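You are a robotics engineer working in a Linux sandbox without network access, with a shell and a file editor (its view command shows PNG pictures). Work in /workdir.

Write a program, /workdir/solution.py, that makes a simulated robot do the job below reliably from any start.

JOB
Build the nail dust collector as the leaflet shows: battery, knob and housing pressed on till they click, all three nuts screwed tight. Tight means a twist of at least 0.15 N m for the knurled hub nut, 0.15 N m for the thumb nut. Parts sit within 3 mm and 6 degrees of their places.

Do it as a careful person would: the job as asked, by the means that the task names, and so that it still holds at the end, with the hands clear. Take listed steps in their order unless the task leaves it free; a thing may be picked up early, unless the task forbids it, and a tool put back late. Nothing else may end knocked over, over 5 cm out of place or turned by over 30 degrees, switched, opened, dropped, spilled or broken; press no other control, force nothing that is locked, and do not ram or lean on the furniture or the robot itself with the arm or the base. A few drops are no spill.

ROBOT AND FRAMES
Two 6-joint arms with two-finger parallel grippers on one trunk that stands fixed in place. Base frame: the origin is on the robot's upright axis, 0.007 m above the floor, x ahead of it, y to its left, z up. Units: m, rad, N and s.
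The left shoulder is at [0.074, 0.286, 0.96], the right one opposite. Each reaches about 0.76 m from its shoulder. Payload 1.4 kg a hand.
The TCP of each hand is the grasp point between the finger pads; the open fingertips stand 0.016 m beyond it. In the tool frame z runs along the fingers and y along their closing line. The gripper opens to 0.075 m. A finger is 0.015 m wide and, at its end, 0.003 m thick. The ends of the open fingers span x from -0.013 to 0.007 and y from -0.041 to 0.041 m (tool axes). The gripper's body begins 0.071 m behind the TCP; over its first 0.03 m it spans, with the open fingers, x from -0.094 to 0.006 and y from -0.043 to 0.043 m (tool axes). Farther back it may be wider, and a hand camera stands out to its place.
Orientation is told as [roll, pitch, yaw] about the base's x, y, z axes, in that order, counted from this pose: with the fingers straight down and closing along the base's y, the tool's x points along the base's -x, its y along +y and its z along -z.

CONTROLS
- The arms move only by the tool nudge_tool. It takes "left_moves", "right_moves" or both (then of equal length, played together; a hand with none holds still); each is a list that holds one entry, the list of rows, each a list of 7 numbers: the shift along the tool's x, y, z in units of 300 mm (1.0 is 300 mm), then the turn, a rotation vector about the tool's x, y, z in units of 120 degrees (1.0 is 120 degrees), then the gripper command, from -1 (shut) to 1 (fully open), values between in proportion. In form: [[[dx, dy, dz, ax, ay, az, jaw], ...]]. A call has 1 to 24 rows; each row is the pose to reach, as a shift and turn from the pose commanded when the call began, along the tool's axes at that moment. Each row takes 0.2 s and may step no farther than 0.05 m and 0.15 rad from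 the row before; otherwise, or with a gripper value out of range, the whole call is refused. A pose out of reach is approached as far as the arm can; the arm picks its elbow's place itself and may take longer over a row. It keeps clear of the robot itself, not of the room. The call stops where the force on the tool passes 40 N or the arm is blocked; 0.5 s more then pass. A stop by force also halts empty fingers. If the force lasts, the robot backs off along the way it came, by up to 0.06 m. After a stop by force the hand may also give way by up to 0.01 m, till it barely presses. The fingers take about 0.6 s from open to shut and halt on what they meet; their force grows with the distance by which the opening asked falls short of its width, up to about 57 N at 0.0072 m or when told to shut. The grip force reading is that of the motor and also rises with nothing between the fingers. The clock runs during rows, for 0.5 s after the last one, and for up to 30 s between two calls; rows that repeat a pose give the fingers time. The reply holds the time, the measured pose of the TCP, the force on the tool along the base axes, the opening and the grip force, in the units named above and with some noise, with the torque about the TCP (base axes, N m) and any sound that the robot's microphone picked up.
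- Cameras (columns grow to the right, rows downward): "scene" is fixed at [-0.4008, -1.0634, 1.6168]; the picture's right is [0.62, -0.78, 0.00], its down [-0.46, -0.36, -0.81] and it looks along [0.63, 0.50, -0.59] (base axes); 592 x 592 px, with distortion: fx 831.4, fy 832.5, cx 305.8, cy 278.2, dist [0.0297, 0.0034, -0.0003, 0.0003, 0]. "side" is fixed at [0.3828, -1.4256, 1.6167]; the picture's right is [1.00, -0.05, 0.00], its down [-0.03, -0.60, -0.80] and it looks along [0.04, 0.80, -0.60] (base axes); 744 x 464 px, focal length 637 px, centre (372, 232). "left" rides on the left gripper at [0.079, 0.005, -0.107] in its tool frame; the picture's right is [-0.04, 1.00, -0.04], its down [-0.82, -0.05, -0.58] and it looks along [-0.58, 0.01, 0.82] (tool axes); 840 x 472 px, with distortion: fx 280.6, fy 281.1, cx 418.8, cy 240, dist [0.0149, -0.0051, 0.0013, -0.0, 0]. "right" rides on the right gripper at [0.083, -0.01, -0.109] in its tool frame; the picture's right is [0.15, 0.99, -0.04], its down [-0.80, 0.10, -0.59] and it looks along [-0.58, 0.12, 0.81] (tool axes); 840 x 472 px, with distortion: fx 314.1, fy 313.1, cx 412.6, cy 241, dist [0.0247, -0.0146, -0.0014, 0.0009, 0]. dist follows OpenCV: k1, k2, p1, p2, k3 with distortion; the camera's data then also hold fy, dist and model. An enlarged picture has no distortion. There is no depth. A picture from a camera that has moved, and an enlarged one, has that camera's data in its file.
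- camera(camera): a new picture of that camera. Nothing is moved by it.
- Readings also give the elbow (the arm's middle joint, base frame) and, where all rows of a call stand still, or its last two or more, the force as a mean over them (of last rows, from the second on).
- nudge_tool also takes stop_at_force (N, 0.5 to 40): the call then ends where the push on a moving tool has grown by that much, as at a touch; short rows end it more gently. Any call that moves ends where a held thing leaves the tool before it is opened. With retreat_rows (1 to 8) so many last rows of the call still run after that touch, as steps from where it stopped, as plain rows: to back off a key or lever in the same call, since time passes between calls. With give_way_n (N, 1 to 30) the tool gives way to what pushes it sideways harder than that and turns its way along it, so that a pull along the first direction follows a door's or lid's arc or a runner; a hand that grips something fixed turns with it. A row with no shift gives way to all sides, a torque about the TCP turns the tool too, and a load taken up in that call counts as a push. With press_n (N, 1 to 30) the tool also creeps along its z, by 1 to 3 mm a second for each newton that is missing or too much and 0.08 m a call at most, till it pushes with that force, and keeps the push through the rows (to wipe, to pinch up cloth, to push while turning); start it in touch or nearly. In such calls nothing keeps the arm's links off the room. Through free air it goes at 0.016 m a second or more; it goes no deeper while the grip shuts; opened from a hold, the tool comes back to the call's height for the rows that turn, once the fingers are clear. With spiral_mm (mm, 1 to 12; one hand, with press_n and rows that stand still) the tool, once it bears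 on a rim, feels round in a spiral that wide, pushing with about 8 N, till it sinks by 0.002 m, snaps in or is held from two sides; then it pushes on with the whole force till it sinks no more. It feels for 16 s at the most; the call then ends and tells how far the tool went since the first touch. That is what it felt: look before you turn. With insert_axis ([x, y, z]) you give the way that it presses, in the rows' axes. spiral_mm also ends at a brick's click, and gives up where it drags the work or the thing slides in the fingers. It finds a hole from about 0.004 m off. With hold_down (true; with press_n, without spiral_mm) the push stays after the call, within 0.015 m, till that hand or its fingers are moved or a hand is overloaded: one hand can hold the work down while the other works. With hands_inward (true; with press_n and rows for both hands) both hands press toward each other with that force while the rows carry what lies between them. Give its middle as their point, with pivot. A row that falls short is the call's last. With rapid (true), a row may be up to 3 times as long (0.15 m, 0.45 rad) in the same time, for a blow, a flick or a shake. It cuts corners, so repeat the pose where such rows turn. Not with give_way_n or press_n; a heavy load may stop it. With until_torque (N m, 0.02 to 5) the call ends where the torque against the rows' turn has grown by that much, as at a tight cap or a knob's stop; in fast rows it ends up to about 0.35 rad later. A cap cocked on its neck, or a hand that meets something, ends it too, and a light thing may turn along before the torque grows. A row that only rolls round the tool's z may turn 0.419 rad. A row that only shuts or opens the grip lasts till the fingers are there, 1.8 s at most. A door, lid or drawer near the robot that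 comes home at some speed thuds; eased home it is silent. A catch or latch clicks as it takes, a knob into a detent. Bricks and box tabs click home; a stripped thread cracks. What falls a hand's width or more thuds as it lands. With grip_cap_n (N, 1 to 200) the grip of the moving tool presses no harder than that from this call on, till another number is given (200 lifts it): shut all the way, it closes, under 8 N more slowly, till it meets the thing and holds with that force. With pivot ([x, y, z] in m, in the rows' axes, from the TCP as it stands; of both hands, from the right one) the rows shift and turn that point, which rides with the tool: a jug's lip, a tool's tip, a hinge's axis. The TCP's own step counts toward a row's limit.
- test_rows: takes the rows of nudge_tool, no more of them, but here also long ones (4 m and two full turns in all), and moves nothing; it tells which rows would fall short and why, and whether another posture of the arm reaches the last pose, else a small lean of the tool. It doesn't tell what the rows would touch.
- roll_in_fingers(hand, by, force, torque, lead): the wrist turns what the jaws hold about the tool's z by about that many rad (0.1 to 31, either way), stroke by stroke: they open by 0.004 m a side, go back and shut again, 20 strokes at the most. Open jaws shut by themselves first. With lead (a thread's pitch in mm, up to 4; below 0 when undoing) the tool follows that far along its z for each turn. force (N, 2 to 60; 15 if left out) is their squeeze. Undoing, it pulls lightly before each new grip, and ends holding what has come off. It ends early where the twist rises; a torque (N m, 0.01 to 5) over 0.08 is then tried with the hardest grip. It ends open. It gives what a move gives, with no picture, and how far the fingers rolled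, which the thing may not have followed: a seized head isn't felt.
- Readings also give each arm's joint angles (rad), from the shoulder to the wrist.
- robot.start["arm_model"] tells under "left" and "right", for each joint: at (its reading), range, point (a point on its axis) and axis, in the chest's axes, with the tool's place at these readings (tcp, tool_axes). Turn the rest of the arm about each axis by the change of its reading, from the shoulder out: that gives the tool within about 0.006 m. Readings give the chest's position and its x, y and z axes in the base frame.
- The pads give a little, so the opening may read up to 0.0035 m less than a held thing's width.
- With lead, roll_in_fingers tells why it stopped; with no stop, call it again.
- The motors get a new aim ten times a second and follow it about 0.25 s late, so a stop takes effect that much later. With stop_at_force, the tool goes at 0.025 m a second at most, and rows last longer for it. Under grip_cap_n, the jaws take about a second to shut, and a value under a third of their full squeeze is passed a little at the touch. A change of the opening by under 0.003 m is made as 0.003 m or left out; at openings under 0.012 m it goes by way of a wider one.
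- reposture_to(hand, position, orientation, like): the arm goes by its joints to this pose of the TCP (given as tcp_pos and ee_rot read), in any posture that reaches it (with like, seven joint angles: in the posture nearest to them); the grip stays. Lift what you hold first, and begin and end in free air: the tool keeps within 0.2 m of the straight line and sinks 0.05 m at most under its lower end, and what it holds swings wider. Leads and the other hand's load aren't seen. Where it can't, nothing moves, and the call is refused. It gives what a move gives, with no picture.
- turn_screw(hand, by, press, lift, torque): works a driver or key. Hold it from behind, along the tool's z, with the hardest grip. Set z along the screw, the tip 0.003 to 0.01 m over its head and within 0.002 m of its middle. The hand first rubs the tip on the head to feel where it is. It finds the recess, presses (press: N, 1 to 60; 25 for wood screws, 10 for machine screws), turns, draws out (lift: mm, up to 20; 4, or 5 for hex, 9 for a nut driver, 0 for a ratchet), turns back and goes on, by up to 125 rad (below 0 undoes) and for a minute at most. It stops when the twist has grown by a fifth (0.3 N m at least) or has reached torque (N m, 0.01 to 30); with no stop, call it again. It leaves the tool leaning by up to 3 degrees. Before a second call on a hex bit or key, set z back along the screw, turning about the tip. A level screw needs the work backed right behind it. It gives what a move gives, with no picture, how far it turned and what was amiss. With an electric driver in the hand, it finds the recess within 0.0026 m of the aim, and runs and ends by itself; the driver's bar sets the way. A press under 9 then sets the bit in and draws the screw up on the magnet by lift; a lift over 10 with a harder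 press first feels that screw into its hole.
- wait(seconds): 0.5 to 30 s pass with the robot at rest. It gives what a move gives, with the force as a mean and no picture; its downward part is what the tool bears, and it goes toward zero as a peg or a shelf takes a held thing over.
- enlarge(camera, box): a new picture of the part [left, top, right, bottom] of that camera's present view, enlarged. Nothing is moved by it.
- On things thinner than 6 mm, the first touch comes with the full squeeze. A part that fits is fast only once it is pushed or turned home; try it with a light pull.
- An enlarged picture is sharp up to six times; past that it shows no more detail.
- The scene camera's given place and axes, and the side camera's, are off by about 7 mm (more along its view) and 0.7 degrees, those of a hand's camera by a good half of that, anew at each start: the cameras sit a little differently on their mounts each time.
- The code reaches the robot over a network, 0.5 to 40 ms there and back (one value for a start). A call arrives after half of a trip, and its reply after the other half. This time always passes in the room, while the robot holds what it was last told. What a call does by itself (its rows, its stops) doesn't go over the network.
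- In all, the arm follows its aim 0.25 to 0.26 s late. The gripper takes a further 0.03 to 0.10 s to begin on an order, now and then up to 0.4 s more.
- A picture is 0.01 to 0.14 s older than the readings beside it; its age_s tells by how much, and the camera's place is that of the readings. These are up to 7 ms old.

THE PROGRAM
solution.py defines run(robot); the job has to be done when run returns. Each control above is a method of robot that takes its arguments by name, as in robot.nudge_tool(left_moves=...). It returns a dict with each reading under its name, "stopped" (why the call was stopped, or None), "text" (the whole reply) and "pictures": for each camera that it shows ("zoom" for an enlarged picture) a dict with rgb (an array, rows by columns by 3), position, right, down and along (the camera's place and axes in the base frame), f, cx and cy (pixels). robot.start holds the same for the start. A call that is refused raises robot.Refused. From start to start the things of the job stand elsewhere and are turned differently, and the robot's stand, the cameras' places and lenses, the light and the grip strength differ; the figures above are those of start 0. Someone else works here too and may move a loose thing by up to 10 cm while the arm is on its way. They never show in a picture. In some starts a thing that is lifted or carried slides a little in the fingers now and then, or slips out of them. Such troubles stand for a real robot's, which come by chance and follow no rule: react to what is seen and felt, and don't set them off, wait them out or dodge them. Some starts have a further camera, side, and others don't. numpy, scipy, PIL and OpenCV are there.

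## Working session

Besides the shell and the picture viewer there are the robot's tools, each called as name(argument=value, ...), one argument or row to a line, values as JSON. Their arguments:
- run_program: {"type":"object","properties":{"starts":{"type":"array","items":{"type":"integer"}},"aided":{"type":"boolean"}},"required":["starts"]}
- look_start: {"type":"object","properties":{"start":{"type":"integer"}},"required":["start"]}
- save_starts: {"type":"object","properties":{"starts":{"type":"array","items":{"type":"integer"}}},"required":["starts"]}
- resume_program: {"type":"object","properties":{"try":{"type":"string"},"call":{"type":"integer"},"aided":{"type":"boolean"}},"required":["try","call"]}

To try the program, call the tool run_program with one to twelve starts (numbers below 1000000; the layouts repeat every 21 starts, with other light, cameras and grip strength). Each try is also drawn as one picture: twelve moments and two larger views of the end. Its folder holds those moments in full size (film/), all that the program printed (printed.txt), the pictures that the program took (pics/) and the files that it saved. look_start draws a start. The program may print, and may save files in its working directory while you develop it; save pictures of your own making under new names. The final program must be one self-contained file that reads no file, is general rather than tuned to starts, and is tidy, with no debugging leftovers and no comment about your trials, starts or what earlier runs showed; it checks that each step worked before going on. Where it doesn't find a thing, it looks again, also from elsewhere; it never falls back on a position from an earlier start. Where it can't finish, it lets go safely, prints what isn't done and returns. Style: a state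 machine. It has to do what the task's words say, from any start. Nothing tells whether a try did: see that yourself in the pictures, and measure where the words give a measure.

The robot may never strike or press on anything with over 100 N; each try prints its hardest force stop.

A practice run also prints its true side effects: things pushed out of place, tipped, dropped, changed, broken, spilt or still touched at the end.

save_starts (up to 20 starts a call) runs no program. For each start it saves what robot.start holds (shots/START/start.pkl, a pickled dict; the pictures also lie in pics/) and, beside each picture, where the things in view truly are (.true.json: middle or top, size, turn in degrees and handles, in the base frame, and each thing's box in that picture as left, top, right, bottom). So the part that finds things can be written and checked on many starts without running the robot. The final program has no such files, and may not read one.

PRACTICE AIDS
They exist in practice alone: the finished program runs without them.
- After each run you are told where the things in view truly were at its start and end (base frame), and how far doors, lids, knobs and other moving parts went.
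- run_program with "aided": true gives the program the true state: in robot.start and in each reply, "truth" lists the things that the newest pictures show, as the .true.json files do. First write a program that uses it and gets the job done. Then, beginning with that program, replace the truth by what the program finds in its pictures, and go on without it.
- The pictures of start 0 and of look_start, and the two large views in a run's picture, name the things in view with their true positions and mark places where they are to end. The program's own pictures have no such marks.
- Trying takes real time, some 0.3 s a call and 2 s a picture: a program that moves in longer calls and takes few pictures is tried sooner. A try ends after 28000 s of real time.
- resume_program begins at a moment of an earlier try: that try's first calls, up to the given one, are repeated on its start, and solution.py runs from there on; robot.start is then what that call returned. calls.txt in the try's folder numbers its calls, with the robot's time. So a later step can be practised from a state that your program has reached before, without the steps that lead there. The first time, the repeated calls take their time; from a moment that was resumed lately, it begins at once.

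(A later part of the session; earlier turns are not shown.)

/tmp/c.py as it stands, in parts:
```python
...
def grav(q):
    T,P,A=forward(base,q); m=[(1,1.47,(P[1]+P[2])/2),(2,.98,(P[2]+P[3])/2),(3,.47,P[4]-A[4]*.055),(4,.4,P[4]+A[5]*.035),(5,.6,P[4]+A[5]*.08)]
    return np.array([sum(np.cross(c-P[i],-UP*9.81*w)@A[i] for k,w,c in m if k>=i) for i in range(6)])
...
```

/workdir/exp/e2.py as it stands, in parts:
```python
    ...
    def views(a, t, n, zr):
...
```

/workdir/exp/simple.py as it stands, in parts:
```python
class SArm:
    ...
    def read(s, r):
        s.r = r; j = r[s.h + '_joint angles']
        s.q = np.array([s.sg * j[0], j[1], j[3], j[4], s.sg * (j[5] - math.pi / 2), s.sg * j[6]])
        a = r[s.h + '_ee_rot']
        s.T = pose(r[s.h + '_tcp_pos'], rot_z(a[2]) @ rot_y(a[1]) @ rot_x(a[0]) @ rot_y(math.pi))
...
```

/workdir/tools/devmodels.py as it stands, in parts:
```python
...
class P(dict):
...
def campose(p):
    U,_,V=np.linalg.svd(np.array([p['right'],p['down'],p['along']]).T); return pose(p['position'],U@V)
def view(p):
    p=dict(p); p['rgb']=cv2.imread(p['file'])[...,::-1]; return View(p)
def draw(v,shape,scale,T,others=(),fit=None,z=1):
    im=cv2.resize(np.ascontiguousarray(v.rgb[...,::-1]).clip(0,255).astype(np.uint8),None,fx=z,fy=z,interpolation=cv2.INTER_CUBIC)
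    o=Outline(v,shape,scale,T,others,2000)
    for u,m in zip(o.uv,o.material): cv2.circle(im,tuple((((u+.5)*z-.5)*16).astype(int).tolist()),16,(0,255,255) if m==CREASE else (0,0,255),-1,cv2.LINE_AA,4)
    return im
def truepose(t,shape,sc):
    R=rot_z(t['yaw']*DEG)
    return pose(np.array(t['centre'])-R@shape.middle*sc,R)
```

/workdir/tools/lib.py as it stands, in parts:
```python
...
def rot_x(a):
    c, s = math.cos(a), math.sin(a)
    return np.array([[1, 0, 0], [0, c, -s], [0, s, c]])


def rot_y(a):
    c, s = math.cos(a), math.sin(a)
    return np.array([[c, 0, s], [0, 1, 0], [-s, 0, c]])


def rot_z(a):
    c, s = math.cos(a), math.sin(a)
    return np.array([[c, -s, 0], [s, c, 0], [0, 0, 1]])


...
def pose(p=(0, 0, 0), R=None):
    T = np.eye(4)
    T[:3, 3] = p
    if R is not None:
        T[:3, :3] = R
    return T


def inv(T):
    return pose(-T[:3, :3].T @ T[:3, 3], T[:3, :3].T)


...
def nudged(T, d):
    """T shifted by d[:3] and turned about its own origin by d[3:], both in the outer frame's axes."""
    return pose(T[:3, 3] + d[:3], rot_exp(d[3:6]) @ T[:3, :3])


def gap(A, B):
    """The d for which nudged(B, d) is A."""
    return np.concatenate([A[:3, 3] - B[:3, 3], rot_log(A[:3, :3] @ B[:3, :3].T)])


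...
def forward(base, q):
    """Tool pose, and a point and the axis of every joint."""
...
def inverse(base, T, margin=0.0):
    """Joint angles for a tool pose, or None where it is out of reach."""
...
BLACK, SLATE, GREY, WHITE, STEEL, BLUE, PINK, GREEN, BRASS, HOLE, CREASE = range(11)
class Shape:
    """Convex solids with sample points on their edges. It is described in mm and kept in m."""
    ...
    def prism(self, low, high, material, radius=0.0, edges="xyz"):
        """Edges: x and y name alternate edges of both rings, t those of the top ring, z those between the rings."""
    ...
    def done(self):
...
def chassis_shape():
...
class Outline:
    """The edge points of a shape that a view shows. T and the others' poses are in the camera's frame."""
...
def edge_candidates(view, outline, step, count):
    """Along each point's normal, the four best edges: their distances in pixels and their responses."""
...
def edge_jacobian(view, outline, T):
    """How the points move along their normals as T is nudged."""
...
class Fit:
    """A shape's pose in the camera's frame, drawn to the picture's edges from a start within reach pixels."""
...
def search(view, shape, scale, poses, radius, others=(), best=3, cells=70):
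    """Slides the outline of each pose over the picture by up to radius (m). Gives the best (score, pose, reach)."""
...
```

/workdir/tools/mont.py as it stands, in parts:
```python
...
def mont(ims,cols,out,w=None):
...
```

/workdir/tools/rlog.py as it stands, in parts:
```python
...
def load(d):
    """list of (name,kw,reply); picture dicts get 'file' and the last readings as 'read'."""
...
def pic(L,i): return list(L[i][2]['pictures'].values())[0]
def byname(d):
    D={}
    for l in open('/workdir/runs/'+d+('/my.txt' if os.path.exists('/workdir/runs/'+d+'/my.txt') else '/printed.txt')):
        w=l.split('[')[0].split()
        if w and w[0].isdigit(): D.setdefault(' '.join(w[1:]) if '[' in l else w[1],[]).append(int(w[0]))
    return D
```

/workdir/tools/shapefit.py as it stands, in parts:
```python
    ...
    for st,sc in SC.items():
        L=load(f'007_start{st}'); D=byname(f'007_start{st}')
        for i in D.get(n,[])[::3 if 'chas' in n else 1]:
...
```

run_program(
  starts=[2,16,19,12],
  aided=true,
)

```text
start 2: the program ran to its end; ended at 84 s after 136 calls; force stops 0; side effects: none; picture: runs/008_start2/film.png
truly, at the start (base frame, m): collector chassis middle [0.498, -0.21, 0.764], turned -99.0 degrees; fan damper middle [0.379, -0.095, 0.749], turned 70.0 degrees; fan damper middle [0.344, -0.218, 0.749], turned 175.0 degrees; fan damper middle [0.356, 0.141, 0.749], turned 153.0 degrees; fan damper middle [0.346, -0.034, 0.756], turned 99.0 degrees; fan motor middle [0.42, 0.026, 0.774], turned -180.0 degrees; impeller middle [0.584, -0.043, 0.76], turned 90.0 degrees; pleated filter middle [0.484, -0.396, 0.764], turned 74.0 degrees; top grille middle [0.469, -0.62, 0.76], turned -144.0 degrees; battery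 pack middle [0.238, -0.509, 0.764], turned 169.0 degrees; speed knob middle [0.312, -0.255, 0.751], turned 59.0 degrees; knurled hub nut middle [0.291, -0.417, 0.757], turned -159.0 degrees; fan housing middle [0.588, 0.146, 0.794], turned -100.0 degrees; thumb nut middle [0.385, -0.235, 0.749], turned 51.0 degrees; thumb nut middle [0.312, -0.655, 0.749], turned -85.0 degrees; filter board middle [0.418, -0.472, 0.747], turned -101.0 degrees
truly, at the end (base frame, m): collector chassis middle [0.498, -0.21, 0.764], turned -99.0 degrees; fan damper middle [0.379, -0.095, 0.749], turned 70.0 degrees; fan damper middle [0.344, -0.218, 0.749], turned 175.0 degrees; fan damper middle [0.356, 0.141, 0.749], turned 153.0 degrees; fan damper middle [0.346, -0.034, 0.756], turned 99.0 degrees; fan motor middle [0.42, 0.026, 0.774], turned -180.0 degrees; impeller middle [0.584, -0.043, 0.76], turned 90.0 degrees; pleated filter middle [0.484, -0.396, 0.764], turned 74.0 degrees; top grille middle [0.469, -0.62, 0.76], turned -144.0 degrees; battery pack middle [0.238, -0.509, 0.764], turned 169.0 degrees; speed knob middle [0.312, -0.255, 0.751], turned 59.0 degrees; knurled hub nut middle [0.291, -0.417, 0.757], turned -159.0 degrees; fan housing middle [0.588, 0.146, 0.794], turned -100.0 degrees; thumb nut middle [0.385, -0.235, 0.749], turned 51.0 degrees; thumb nut middle [0.312, -0.655, 0.749], turned -85.0 degrees; dust collector leaflet middle [0.777, -0.287, 0.876], turned -110.0 degrees

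start 16: the program ran to its end; ended at 87 s after 136 calls; force stops 0; side effects: none; picture: runs/008_start16/film.png
truly, at the start (base frame, m): collector chassis middle [0.495, -0.274, 0.76], turned -93.0 degrees; fan damper middle [0.585, -0.06, 0.751], turned 137.0 degrees; fan damper middle [0.436, 0.129, 0.751], turned -133.0 degrees; fan damper middle [0.551, 0.2, 0.743], turned -61.0 degrees; fan damper middle [0.623, -0.252, 0.743], turned -112.0 degrees; fan motor middle [0.348, -0.293, 0.761], turned -6.0 degrees; impeller middle [0.369, -0.147, 0.747], turned -97.0 degrees; pleated filter middle [0.486, -0.479, 0.759], turned 96.0 degrees; top grille middle [0.491, -0.643, 0.755], turned -12.0 degrees; battery pack middle [0.396, -0.458, 0.763], turned 155.0 degrees; speed knob middle [0.596, -0.529, 0.746], turned -9.0 degrees; knurled hub nut middle [0.27, -0.67, 0.744], turned 34.0 degrees; fan housing middle [0.627, 0.037, 0.79], turned -128.0 degrees; thumb nut middle [0.273, -0.516, 0.744], turned 28.0 degrees; thumb nut middle [0.38, -0.585, 0.752], turned 145.0 degrees; filter board middle [0.428, -0.559, 0.742], turned -90.0 degrees
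truly, at the end (base frame, m): collector chassis middle [0.495, -0.274, 0.76], turned -93.0 degrees; fan damper middle [0.585, -0.06, 0.751], turned 137.0 degrees; fan damper middle [0.436, 0.129, 0.751], turned -133.0 degrees; fan damper middle [0.551, 0.2, 0.743], turned -61.0 degrees; fan damper middle [0.623, -0.252, 0.743], turned -112.0 degrees; fan motor middle [0.348, -0.293, 0.761], turned -6.0 degrees; impeller middle [0.369, -0.147, 0.747], turned -97.0 degrees; pleated filter middle [0.486, -0.479, 0.759], turned 96.0 degrees; top grille middle [0.491, -0.643, 0.755], turned -12.0 degrees; battery pack middle [0.396, -0.458, 0.763], turned 155.0 degrees; speed knob middle [0.596, -0.529, 0.746], turned -9.0 degrees; knurled hub nut middle [0.27, -0.67, 0.744], turned 34.0 degrees; fan housing middle [0.627, 0.037, 0.79], turned -128.0 degrees; thumb nut middle [0.273, -0.516, 0.744], turned 28.0 degrees; thumb nut middle [0.38, -0.585, 0.752], turned 145.0 degrees; dust collector leaflet middle [0.769, -0.321, 0.871], turned -97.0 degrees

start 19: the program ran to its end; ended at 88 s after 136 calls; force stops 0; side effects: none; picture: runs/008_start19/film.png
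truly, at the start (base frame, m): collector chassis middle [0.507, -0.207, 0.752], turned -93.0 degrees; fan damper middle [0.34, 0.068, 0.744], turned -16.0 degrees; fan damper middle [0.362, 0.105, 0.744], turned 15.0 degrees; fan damper middle [0.644, -0.12, 0.736], turned 107.0 degrees; fan damper middle [0.52, 0.247, 0.736], turned -138.0 degrees; fan motor middle [0.374, -0.274, 0.753], turned -179.0 degrees; impeller middle [0.566, -0.024, 0.747], turned 89.0 degrees; pleated filter middle [0.575, -0.395, 0.751], turned 169.0 degrees; top grille middle [0.626, -0.546, 0.747], turned -172.0 degrees; battery pack middle [0.39, -0.432, 0.755], turned 84.0 degrees; speed knob middle [0.323, -0.447, 0.739], turned -74.0 degrees; knurled hub nut middle [0.338, -0.609, 0.737], turned 118.0 degrees; fan housing middle [0.532, 0.109, 0.781], turned -176.0 degrees; thumb nut middle [0.659, -0.265, 0.737], turned -177.0 degrees; thumb nut middle [0.486, -0.693, 0.737], turned 93.0 degrees; fan board middle [0.472, 0.05, 0.735], turned -94.0 degrees
truly, at the end (base frame, m): collector chassis middle [0.507, -0.207, 0.752], turned -93.0 degrees; fan damper middle [0.34, 0.068, 0.744], turned -16.0 degrees; fan damper middle [0.362, 0.105, 0.744], turned 15.0 degrees; fan damper middle [0.644, -0.12, 0.736], turned 107.0 degrees; fan damper middle [0.52, 0.247, 0.736], turned -138.0 degrees; fan motor middle [0.374, -0.274, 0.753], turned -179.0 degrees; impeller middle [0.566, -0.024, 0.747], turned 89.0 degrees; pleated filter middle [0.575, -0.395, 0.751], turned 169.0 degrees; top grille middle [0.626, -0.546, 0.747], turned -172.0 degrees; battery pack middle [0.39, -0.432, 0.755], turned 84.0 degrees; speed knob middle [0.323, -0.447, 0.739], turned -74.0 degrees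; knurled hub nut middle [0.338, -0.609, 0.737], turned 118.0 degrees; fan housing middle [0.532, 0.109, 0.781], turned -176.0 degrees; thumb nut middle [0.659, -0.265, 0.737], turned -177.0 degrees; thumb nut middle [0.486, -0.693, 0.737], turned 93.0 degrees; dust collector leaflet middle [0.79, -0.207, 0.864], turned -90.0 degrees

start 12: the program ran to its end; ended at 88 s after 136 calls; force stops 1, the hardest at 43 N; side effects: none; picture: runs/008_start12/film.png
truly, at the start (base frame, m): collector chassis middle [0.506, -0.332, 0.764], turned -105.0 degrees; fan damper middle [0.578, 0.182, 0.748], turned 89.0 degrees; fan damper middle [0.38, -0.126, 0.756], turned 159.0 degrees; fan damper middle [0.505, 0.16, 0.748], turned 68.0 degrees; fan damper middle [0.635, -0.277, 0.748], turned 76.0 degrees; fan motor middle [0.48, -0.114, 0.774], turned -68.0 degrees; impeller middle [0.347, -0.322, 0.751], turned 152.0 degrees; pleated filter middle [0.485, -0.526, 0.763], turned -118.0 degrees; top grille middle [0.476, -0.698, 0.759], turned -53.0 degrees; battery pack middle [0.338, -0.439, 0.767], turned 86.0 degrees; speed knob middle [0.281, -0.753, 0.75], turned 86.0 degrees; knurled hub nut middle [0.302, -0.471, 0.756], turned -58.0 degrees; fan housing middle [0.561, 0.004, 0.795], turned -126.0 degrees; thumb nut middle [0.266, -0.406, 0.749], turned 59.0 degrees; thumb nut middle [0.225, -0.736, 0.749], turned -97.0 degrees; filter board middle [0.397, -0.586, 0.746], turned -108.0 degrees
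truly, at the end (base frame, m): collector chassis middle [0.506, -0.332, 0.764], turned -105.0 degrees; fan damper middle [0.38, -0.126, 0.756], turned 159.0 degrees; fan damper middle [0.635, -0.277, 0.748], turned 76.0 degrees; fan motor middle [0.48, -0.114, 0.774], turned -68.0 degrees; impeller middle [0.347, -0.322, 0.751], turned 152.0 degrees; pleated filter middle [0.485, -0.526, 0.763], turned -118.0 degrees; top grille middle [0.476, -0.698, 0.759], turned -53.0 degrees; battery pack middle [0.338, -0.439, 0.767], turned 86.0 degrees; speed knob middle [0.281, -0.753, 0.75], turned 86.0 degrees; knurled hub nut middle [0.302, -0.471, 0.756], turned -58.0 degrees; fan housing middle [0.561, 0.004, 0.795], turned -126.0 degrees; thumb nut middle [0.266, -0.406, 0.749], turned 59.0 degrees; thumb nut middle [0.225, -0.736, 0.749], turned -97.0 degrees; dust collector leaflet middle [0.755, -0.379, 0.875], turned -99.0 degrees; filter board middle [0.397, -0.586, 0.746], turned -108.0 degrees; fan board middle [0.522, -0.048, 0.746], turned -103.0 degrees
```

```bash
cd /workdir; ls runs; stat -c '%w %y %n' runs/*/my.txt
```

```text
003_start0
004_start0
006_start0
007_start13
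007_start3
007_start4
008_start12
008_start16
008_start19
008_start2
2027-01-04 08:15:21.072191591 +0000 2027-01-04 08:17:36.443845219 +0000 runs/008_start12/my.txt
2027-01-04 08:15:22.186685384 +0000 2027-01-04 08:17:33.779845122 +0000 runs/008_start16/my.txt
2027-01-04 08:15:22.072719781 +0000 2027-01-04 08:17:21.131844659 +0000 runs/008_start19/my.txt
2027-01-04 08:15:19.944237388 +0000 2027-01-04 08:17:16.775844500 +0000 runs/008_start2/my.txt
```

```bash
cd /workdir; export OMP_NUM_THREADS=1; grep -B1 -A1 STOP runs/008_start12/my.txt; grep step runs/008_start16/my.txt | cut -d'[' -f3 | head -24 | paste - - ; cat > /tmp/t.py <<'E'
import sys,time; sys.path.insert(0,'tools')
from rlog import *; from mont import mont; from devmodels import *
sh=chassis_shape(); out={}; base=np.array([.06,-.3,.96])
for st,sc in {2:.9503,16:.9856,19:.9423,12:.9872}.items():
    L=load(f'008_start{st}'); D=byname(f'008_start{st}'); n='collector chassis'; t=[t for t in L[0][2]['truth'] if t['name']==n][0]; O=[]
    S=L[0][2]; m=S['arm_model']['right']; U,_,V=np.linalg.svd(np.array(m['tool_axes']).T); M=inv(pose(np.array(m['tcp'])+S['chest position'],U@V))@campose(S['pictures']['right'])
    print([x for x in L[-1][2]['truth'] if 'leaf' in x['name']])
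    for i in sorted(D['first']+D['second']+D['step']):
        p=pic(L,i); v=view(p); T=inv(campose(p))@truepose(t,sh,sc)
        f=max([Fit(v,sh,sc,c,T,np.diag([.02]*3+[.1]*3)**2,reach=r*1.5) for _,c,r in search(v,sh,sc,[T],.025)],key=lambda f:f.score)
        O.append((inverse(base,campose(p)@inv(M),-.15),campose(p),f.T,f.information,[k for k in D if i in D[k]][0],f.score))
    out[st]=(O,truepose(t,sh,sc),M)
pickle.dump(out,open('/tmp/cal2.pkl','wb'))
E
python3 /tmp/t.py; cat > /tmp/c2.py <<'E'
exec(open('/tmp/c.py').read().split('rows=[]')[0])
np.set_printoptions(precision=1)
out=pickle.load(open('/tmp/cal2.pkl','rb'))
for st,(OO,Tc,M) in out.items():
    O=[o for o in OO if o[-1]>.6 and o[4]=='second']+[o for o in OO if o[4]=='step'][:1]
    def E(x,O):
        R=[]
        for k,o in enumerate(O):
            G=grav(o[0]); dq=x[:6]+G*x[19:25]+np.tanh(G/.1)*[0,0,0,1,1,0]*x[25:31]
            C=forward(base,o[0]+dq)[0]@nudged(M,x[6:12])
            Z=o[2].copy();Z[:3,3]*=1+x[18]
            R.append((C,nudged(Tc,x[12:18]),Z,o))
        return R
    def res(x):
        r=[np.linalg.solve(np.linalg.cholesky(np.linalg.inv(o[3])+np.diag([3e-4]*3+[2e-3]*3)**2),gap(inv(C)@X,Z)) for C,X,Z,o in E(x,O)]
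        return np.concatenate(r+[x[:6]/.05,x[6:9]/.004,x[9:12]/.006,x[12:15]/.0005,x[15:17]/1e-4,x[17:19]/.005,x[19:]/.02])
    x=least_squares(res,np.zeros(31),loss='soft_l1').x
    print(st,'off',x[:6]*1e3,'mount',x[6:12]*1e3,'ch',x[12:19]*1e3,x[19:]*1e3)
    R={}
    for kind in('first','second','step'):
        EE=E(x,[o for o in OO if o[4]==kind and o[-1]>.6])
        e=np.array([gap(X@inv(Z)@inv(M),C@inv(M)) for C,X,Z,o in EE]); print('  ',kind,len(e),e.std(0)*1e3); R[kind]=e
    if st==16: print(np.hstack([R['step'],[gap(o[1]@inv(M),EE[-1][3][1]@inv(M)) for C,X,Z,o in EE]])*1e3)
    if st==16: print(np.hstack([R['first'],R['second']])*1e3)
E
python3 /tmp/c2.py
```

```text
11 finger left [
STOP stopped in row 11 (left hand): the force on the tool passed its limit at 43 N (the readings are from after the stop); the commanded pose is now the measured one
15 finger right [
 2.  -0.8  0.2  0.   0.  -3.7]	 3.8 -0.8 -0.1  0.1 -2.  -3.7]
 5.9 -0.9 -0.1  0.1 -2.  -3.7]	 3.8 -0.6 -1.8 -0.2  4.  -3.7]
 0.6 -1.  -2.4 -0.4  7.  -3.7]	-1.2 -0.7 -1.3 -0.4  7.  -1.7]
-1.3  0.7 -1.3 -0.4  6.  -0.7]	-1.3  2.9 -1.6  1.6  6.1 -0.2]
-1.   4.9 -1.   1.7  4.1 -0.2]	 0.3  3.4 -0.3  1.   0.1 -2.5]
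 0.7  1.7 -0.2  1.   0.1 -3.5]	 0.5 -0.8 -0.3  0.   0.  -3.7]
 0.8 -0.9  0.7  0.   0.  -3.7]	 0.  -0.8  2.2 -0.2  4.  -3.7]
-0.1 -0.3  4.  -0.2  4.  -2.7]	-0.5 -0.7  2.8 -0.3  5.  -3.7]
 0.2 -0.3  2.4 -0.1  2.  -2.7]	 0.  -0.4  0.7 -0.1  2.  -3.7]
-0.3 -0.6  0.6 -2.2  3.9 11.8]	-0.1  0.2 -0.1 -3.2  3.8 26.6]
 0.5 -0.3 -0.7 -7.1  3.4 39.6]	 0.5 -0.6 -0.6 -0.3  4.  33.3]
 0.1  1.1 -0.8  1.7  4.1 18.8]	 0.1  1.2 -0.7  2.7  4.2  4. ]
[{'name': 'dust collector leaflet', 'centre': [0.777, -0.287, 0.876], 'size': [0.42, 0.193, 0.265], 'yaw': -110.0, 'tilt': 0, 'foot_top_z': [0.743, 1.009]}]
[{'name': 'dust collector leaflet', 'centre': [0.769, -0.321, 0.871], 'size': [0.42, 0.193, 0.265], 'yaw': -97.0, 'tilt': 0, 'foot_top_z': [0.738, 1.003]}]
[{'name': 'dust collector leaflet', 'centre': [0.79, -0.207, 0.864], 'size': [0.42, 0.193, 0.265], 'yaw': -90.0, 'tilt': 0, 'foot_top_z': [0.731, 0.996]}]
[{'name': 'dust collector leaflet', 'centre': [0.755, -0.379, 0.875], 'size': [0.42, 0.193, 0.265], 'yaw': -99.0, 'tilt': 0, 'foot_top_z': [0.742, 1.007]}]
2 off [  8.2   1.6   0.3 -15.7  18.8 -17.4] mount [ 0.6 -2.3 -7.2 -5.6 -2.   0.3] ch [-10.   -0.2   0.   -0.   -0.    5.6   2.8] [  0.   -0.2   1.1   2.7 -13.1   0.    0.    0.   -0.   52.4   2.    0. ]
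   first 16 [0.7 0.9 1.2 2.2 5.7 2.4]
   second 16 [0.6 0.7 0.4 2.3 3.  2. ]
   step 24 [0.2 1.  0.3 3.3 0.6 2.6]
16 off [  1.6 -18.5 -16.  -13.2  -1.7 -53.7] mount [-0.9  0.3  0.4 -0.5 -3.9 -0.6] ch [-0.3  0.1  0.2 -0.   0.  -3.5  2.8] [ 0.   0.7  4.4  4.8  5.9 -0.   0.   0.  -0.  13.9  1.9  0. ]
   first 16 [0.9 1.4 1.2 5.1 4.  2.5]
   second 16 [0.9 1.3 1.1 5.8 4.  2.3]
   step 24 [0.2 0.9 0.3 1.9 1.6 2.1]
[[-0.4  0.1  0.  -1.8 -3.8 -4.3  1.8 -1.6  0.9 -3.7 -3.2 -8.7]
 [-0.7  0.3 -0.  -2.1 -4.7 -4.3  3.6 -1.7  0.6 -3.7 -4.1 -8.4]
 [-0.4  0.5 -0.2 -1.  -3.9 -3.5  5.7 -1.8  0.7 -3.8 -4.5 -8.8]
 [-0.6 -0.2 -0.4 -1.4 -3.2 -4.3  3.7 -1.3 -1.1 -3.8  0.9 -8. ]
 [-0.2  0.2 -0.6 -1.3  0.6 -4.   0.3 -1.9 -1.7 -4.3  4.7 -7.8]
 [ 0.1 -0.4 -0.7 -1.4  1.4 -4.2 -1.6 -1.4 -0.4 -4.2  3.8 -7.5]
 [-0.1 -1.  -0.8 -0.5  1.1 -4.5 -1.4 -0.3 -0.4 -4.   2.2 -5.6]
 [-0.1 -1.3 -0.4  2.6  0.2 -2.6 -1.5  1.9 -0.8 -3.4  2.5 -4. ]
 [ 0.1 -1.8 -0.5  4.7  0.1 -0.7 -1.3  4.3 -0.3 -2.4  0.7 -3.7]
 [-0.   0.1 -0.3  4.8 -0.3  2.4  0.1  2.4  0.4 -1.7 -2.6 -6.9]
 [-0.4  1.5 -0.2  0.3 -1.8  0.6  0.6  0.7  0.7 -2.5 -3.8 -7.5]
 [-0.5  1.5 -0.1 -1.6 -2.2 -0.4  0.5 -1.6  0.4 -3.6 -2.3 -8.4]
 [-0.4  1.7 -0.2 -1.2 -2.4 -0.6  0.5 -1.7  1.4 -3.5 -2.5 -8.1]
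 [-0.3  1.3 -1.   1.4 -0.1  1.8 -0.4 -1.9  3.1 -3.7 -0.1 -8.3]
 [-0.4  1.  -0.5 -0.5 -1.  -1.3 -0.3 -1.2  4.5 -3.9  0.1 -7.1]
 [-0.4  1.5 -0.4 -1.3 -1.6 -1.  -0.8 -1.7  3.8 -4.   1.9 -8. ]
 [-0.5  1.  -0.2 -1.2 -2.2 -1.7  0.1 -1.2  3.5 -3.3 -1.3 -7. ]
 [-0.3  1.4  0.3 -1.5 -2.3 -1.2 -0.3 -1.4  1.4 -3.8 -1.1 -7.9]
 [-0.3  1.2 -0.2 -1.5 -1.6 -2.4 -0.5 -1.6  1.6 -5.9 -0.5  7. ]
 [-0.3  0.  -0.1 -2.  -2.2 -5.1 -0.5 -0.8  0.6 -8.   0.  21.9]
 [-0.3  0.  -0.1 -2.1 -3.5 -5.   0.1 -1.2  0.1 -9.9 -0.3 35.9]
 [-0.6  1.3 -0.4 -2.3 -3.2 -1.6  0.2 -1.3  0.4 -3.9 -0.2 28.5]
 [-0.4  0.3 -0.4 -1.3 -1.7 -3.8  0.1  0.1  0.2 -2.3 -0.2 14.9]
 [-0.3  0.8 -0.2 -0.5 -1.4 -2.8  0.   0.   0.   0.   0.   0. ]]
[[ -0.2  -0.8   0.1   1.6  -0.2   2.6  -0.1  -0.9   0.3   2.8  -0.9   3.6]
 [  0.5   2.2   0.1  -9.1  -8.9   1.7  -0.1   2.4   0.  -12.   -8.7   1. ]
 [ -0.4  -1.9  -0.9   0.3   1.3  -2.   -0.3  -1.7  -0.8   0.6   1.   -2.1]
 [ -0.4   0.9   0.4  -5.4   3.1   0.3  -0.3   0.8   0.7  -6.4   2.1  -0.4]
 [ -0.4  -0.1  -0.7   2.2  -1.1   1.1  -0.4  -0.   -0.5   3.4  -1.7   1.3]
 [  0.2   1.9  -0.8  -9.6   1.6   0.3   0.1   1.8  -0.5 -10.3   1.1   0. ]
 [  1.   -1.2  -0.5   4.9   4.9  -2.9   1.1  -1.1  -0.4   5.8   4.5  -3.3]
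 [  0.7   2.    1.    1.6   0.9   5.1   0.6   1.5   0.6  -0.4   2.9   2.6]
 [ -0.2   0.9   0.   -0.4   1.5  -1.2  -0.4   0.4   0.1  -3.2   0.2  -2.2]
 [ -0.5  -0.2  -0.1   3.4  -0.8   1.6  -0.4  -0.3   0.1   3.5  -0.4   1.1]
 [  2.2  -2.5  -4.1  -8.2  -8.6   2.9   2.3  -2.3  -3.7  -8.9  -8.5   0.5]
 [  1.5  -1.4   1.9   2.8   5.   -2.8   1.2  -1.2   1.9   3.6   5.7  -2.2]
 [ -1.3  -1.3   0.2   4.3  -5.1   3.   -1.3  -1.5   0.3   4.3  -5.5   2.4]
 [  0.6  -1.7   0.7   6.1  -1.8  -2.6   0.6  -1.6   0.4   4.5   0.2  -2.3]
 [ -0.9   0.4   0.7   5.    0.3   4.8  -0.9   0.8   0.6   3.5  -1.6   5.1]
 [  0.4   0.1   0.2   4.1   2.1  -0.3   0.3   0.2   0.3   5.6   1.9  -0.4]]
19 off [ -5.1   0.3   0.2  -9.  -13.6 -27.3] mount [ 9.7 -4.2 -9.6 -3.2 -1.1  0.5] ch [-1.3 -0.   0.1  0.   0.  -4.1 -1.2] [-0.  -0.3  2.1  1.  40.6  0.  -0.   0.   0.   5.8 -9.1  0. ]
   first 14 [0.7 1.  0.7 2.6 2.8 2.4]
   second 14 [0.8 0.9 0.7 3.2 2.8 2.7]
   step 21 [0.2 0.8 0.3 0.4 0.5 1.6]
12 off [-15.1 -19.1   6.4  -9.7 -31.7  28.5] mount [ 0.4  1.8 -0.9 -5.7  9.7 -0.1] ch [  0.2   0.1   0.2  -0.    0.  -14.2  -1.6] [ 0.   0.9  0.8  3.2 32.6 -0.  -0.  -0.   0.   0.9 -5.   0. ]
   first 16 [0.7 0.9 0.8 3.5 2.7 3.1]
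   second 16 [0.7 0.9 0.8 3.7 2.6 2.8]
   step 24 [0.1 1.  0.3 1.3 0.6 2.1]
```

```bash
cd /workdir; export OMP_NUM_THREADS=1; cat >> tools/devmodels.py <<'E'
def fingers(p,w):
    s=Shape(1.0); Z=[p('z0',16),p('z1',13.5),p('z2',-10),p('z3',-30),p('z4',-48)]
    lv=[(p(f'f{i}',a),p(f'b{i}',b),p(f'i{i}',c),p(f'o{i}',d)) for i,(a,b,c,d) in enumerate([(4.5,-4,0,2.5),(6,-7,0,3),(6,-27,0,8),(6,-45,2,15),(6,-70,3,22)])]
    for k in(-1,1):
        R=[[(f,k*(w/2+i),z),(f,k*(w/2+o),z),(b,k*(w/2+o*.9),z),(b,k*(w/2+i),z)] for z,(f,b,i,o) in zip(Z,lv)]
        for j in range(4): s.prism(R[j+1],R[j],BLACK,edges='zt' if j==0 else 'z')
    return s.done()
def mount(S,h):
    m=S['arm_model'][h]; U,_,V=np.linalg.svd(np.array(m['tool_axes']).T); return inv(pose(np.array(m['tcp'])+S['chest position'],U@V))@campose(S['pictures'][h])
E
cat > /tmp/t.py <<'E'
import sys,time; sys.path.insert(0,'tools')
from rlog import *; from mont import mont; from devmodels import *
ims=[]
for st in (16,):
    L=load(f'008_start{st}'); D=byname(f'008_start{st}')
    for h in('right','left'):
      for i in D['finger '+h][0:5:2]:
        p=pic(L,i); v=view(p); v.rgb=255*(v.rgb/255)**.6
        ims.append(draw(v,fingers(P(),p['read'][h+'_gripper_width']*1e3),1,inv(mount(L[0][2],h)))); print(p['read'][h+'_gripper_width'])
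mont(ims,3,'pics/a.png',640)
E
python3 /tmp/t.py
```

```text
0.075
0.0231
0.0
0.075
0.0231
0.0
```

View /workdir/pics/a.png

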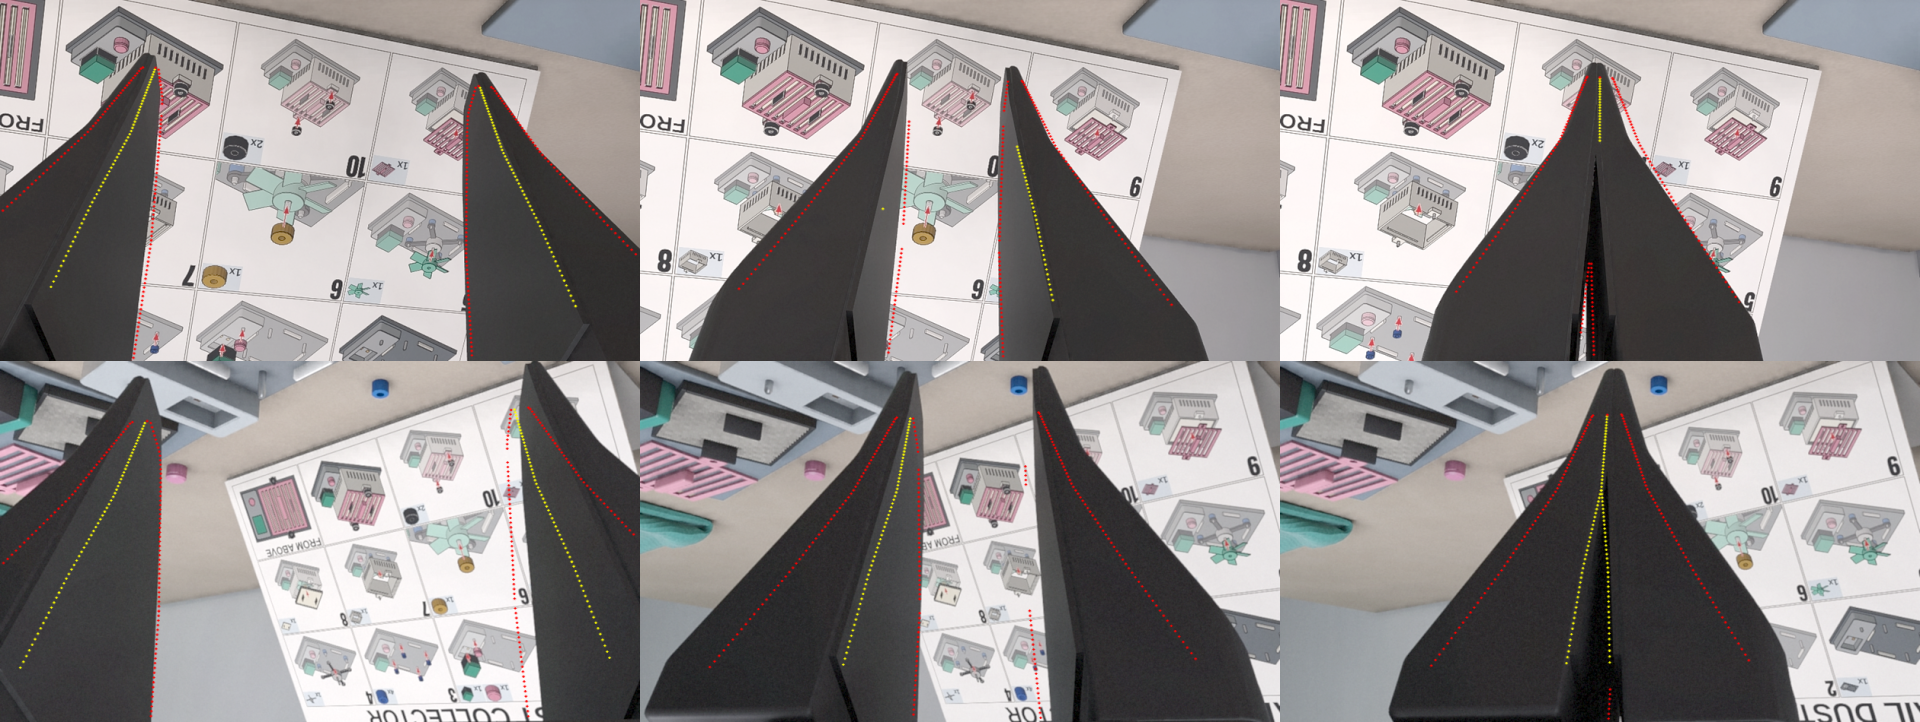

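```bash
cd /workdir; export OMP_NUM_THREADS=1; cat >> tools/devmodels.py <<'E'
def fingers(p,w):
    s=Shape(1.0); Z=[p('z0',16),p('z1',13.5),p('z2',-10),p('z3',-17),p('z4',-50),p('z5',-58)]
    lv=[(p(f'f{i}',a),p(f'b{i}',b),p(f'i{i}',c),p(f'o{i}',d)) for i,(a,b,c,d) in enumerate([(4.5,-4,0,2),(6,-7,0,3),(6,-27,0,8),(6,-34,.5,10),(6,-70,3,23),(6,-85,3,24)])]
    for k in(-1,1):
        R=[[(f,k*(w/2+i),z),(f,k*(w/2+o),z),(b,k*(w/2+i+(o-i)*.6),z),(b,k*(w/2+i),z)] for z,(f,b,i,o) in zip(Z,lv)]
        for j in range(5):
            s.spacing=.25 if j==0 else 1.2
            s.prism(R[j+1],R[j],BLACK,edges='zt' if j==0 else 'z')
    return s.done()
E
cat > /tmp/t.py <<'E'
import sys,time; sys.path.insert(0,'tools')
from rlog import *; from mont import mont; from devmodels import *
np.set_printoptions(suppress=True,linewidth=200,precision=1)
G=[];p=P()
def add(views,T0,cov,rad):
    v,w=views[0]; sh=fingers(p,w)
    c=search(v,sh,1,[T0],rad,cells=100)
    if not c: return
    f=max([Fit(v,sh,1,T,T0,cov,reach=30) for _,T,r in c],key=lambda f:f.score)
    G.append(dict(V=views,T0=T0,T=f.T,C=cov))
for st in (2,16,19,12):
    L=load(f'008_start{st}'); D=byname(f'008_start{st}')
    for h in('right','left'):
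        add([(view(pic(L,i)),pic(L,i)['read'][h+'_gripper_width']*1e3) for i in D['finger '+h][:4]],inv(mount(L[0][2],h)),np.diag([.004]*3+[.005]*3)**2,.012)
for st in (3,13,4):
    L=load(f'007_start{st}'); D=byname(f'007_start{st}')
    for i in D['side'][1::2]+D['scene'][1::2]:
        pc=pic(L,i); r=pc['read']; a=r['right_ee_rot']; T=pose(r['right_tcp_pos'],rot_z(a[2])@rot_y(a[1])@rot_x(a[0])@rot_y(math.pi))
        if st==3: add([(view(pc),0.)],inv(campose(pc))@T,np.diag([.01]*3+[.06]*3)**2,.03)
for reach in(20,16,12,10,8,6,5,4,4,3,3):
    fingers(p,0); keys=list(p); H=np.eye(len(keys))/2**2; g=np.zeros(len(keys)); cache={}
    for gr in G:
        Ci=np.linalg.inv(gr['C']); A=Ci.copy(); Bm=0; a=Ci@gap(gr['T0'],gr['T']); T=gr['T']; gr['s']=[]
        for v,w in gr['V']:
            w=round(w,1); sh=fingers(p,w)
            if 0 not in cache:
                s0=fingers(p,0); cache[0]=[]
                for k in keys:
                    for d in(.001,-.001):
                        q=P(p);q[k]+=d;s2=fingers(q,0)
                        if len(s2.anchor)==len(s0.anchor): break
                    cache[0].append((s2.anchor-s0.anchor)/d)
            o=Outline(v,sh,1,T,(),900); pl,rs=edge_candidates(v,o,1.,int(reach*1.5))
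            sg=reach/2.5; odds=rs**2*np.exp(-.5*(pl/sg)**2);tot=odds.sum(1);miss=(odds*pl).sum(1)/(tot+1e-9);wt=(o.material==BLACK)*tot/(tot+.1)/sg**2*.2; gr['s'].append((tot/(tot+.1))[o.material==BLACK].mean())
            J,_=edge_jacobian(v,o,T); K=np.array([np.sum(J[:,:3]*(d[o.index]@T[:3,:3].T),1) for d in cache[0]]).T
            A+=J.T@(J*wt[:,None]);Bm=Bm+J.T@(K*wt[:,None]);a=a+J.T@(wt*miss);H+=K.T@(K*wt[:,None]);g+=K.T@(wt*miss)
        Ai=np.linalg.inv(A); H-=Bm.T@Ai@Bm; g-=Bm.T@Ai@a; gr['u']=(Ai,Bm,a)
    d=np.linalg.solve(H,g)
    for k,x in zip(keys,d): p[k]+=x
    for gr in G: Ai,Bm,a=gr['u']; gr['T']=nudged(gr['T'],Ai@(a-Bm@d))
for j in range(6): print([round(float(p[k+str(j)]),1) for k in 'zfbio'])
for gr in G: print(gap(inv(gr['T']),inv(gr['T0']))*1e3 if len(gr['V'])>1 else '',np.array(gr['s'])*100)
ims=[]
for gr,k in [(G[2],0),(G[3],2),(G[4],3),(G[8],0),(G[9],0),(G[11],0)]:
    v,w=gr['V'][k]; v.rgb=255*(v.rgb/255)**.6; ims.append(draw(v,fingers(p,w),1,gr['T']))
mont(ims,3,'pics/a.png',640)
E
python3 /tmp/t.py
```

```text
[18.5, 6.3, -2.6, 1.6, 1.1]
[17.0, 7.0, -5.5, -0.1, 2.8]
[-8.2, 6.5, -27.7, 0.6, 7.6]
[-14.2, 6.9, -33.0, 1.1, 9.5]
[-44.9, 6.9, -66.0, 3.5, 22.4]
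[-51.3, 8.3, -87.7, 2.7, 23.7]
[ 0.7 -1.3 -4.1 -2.9 -4.7  1.8] [89.6 87.5 88.4 89.3]
[-4.7 -2.  -0.3  2.1 -4.  -3.6] [89.5 88.8 88.5 89.5]
[ 0.1  0.9  0.4  0.4 -3.8  1. ] [89.1 89.7 87.4 89.7]
[-6.8 -2.2  1.2 -0.4 -6.3 -3.3] [88.7 87.3 88.6 88.7]
[10.7 -3.2 -5.3 -2.9 -5.3  3.8] [88.3 89.1 87.3 88.5]
[-0.2 -3.9 -0.2 -1.3  6.5 -0.7] [88.3 88.7 86.6 87. ]
[ 0.9  1.8  0.3 -5.9  7.5 -3.9] [89.4 89.4 87.4 89.2]
[ 0.9 -0.5  1.4 -2.9  1.9 -6.3] [85.8 87.6 85.7 86.4]
 [72.5]
 [79.1]
 [84.6]
 [57.5]
 [79.6]
 [18.]
 [63.1]
 [31.1]
 [71.1]
 [64.4]
```

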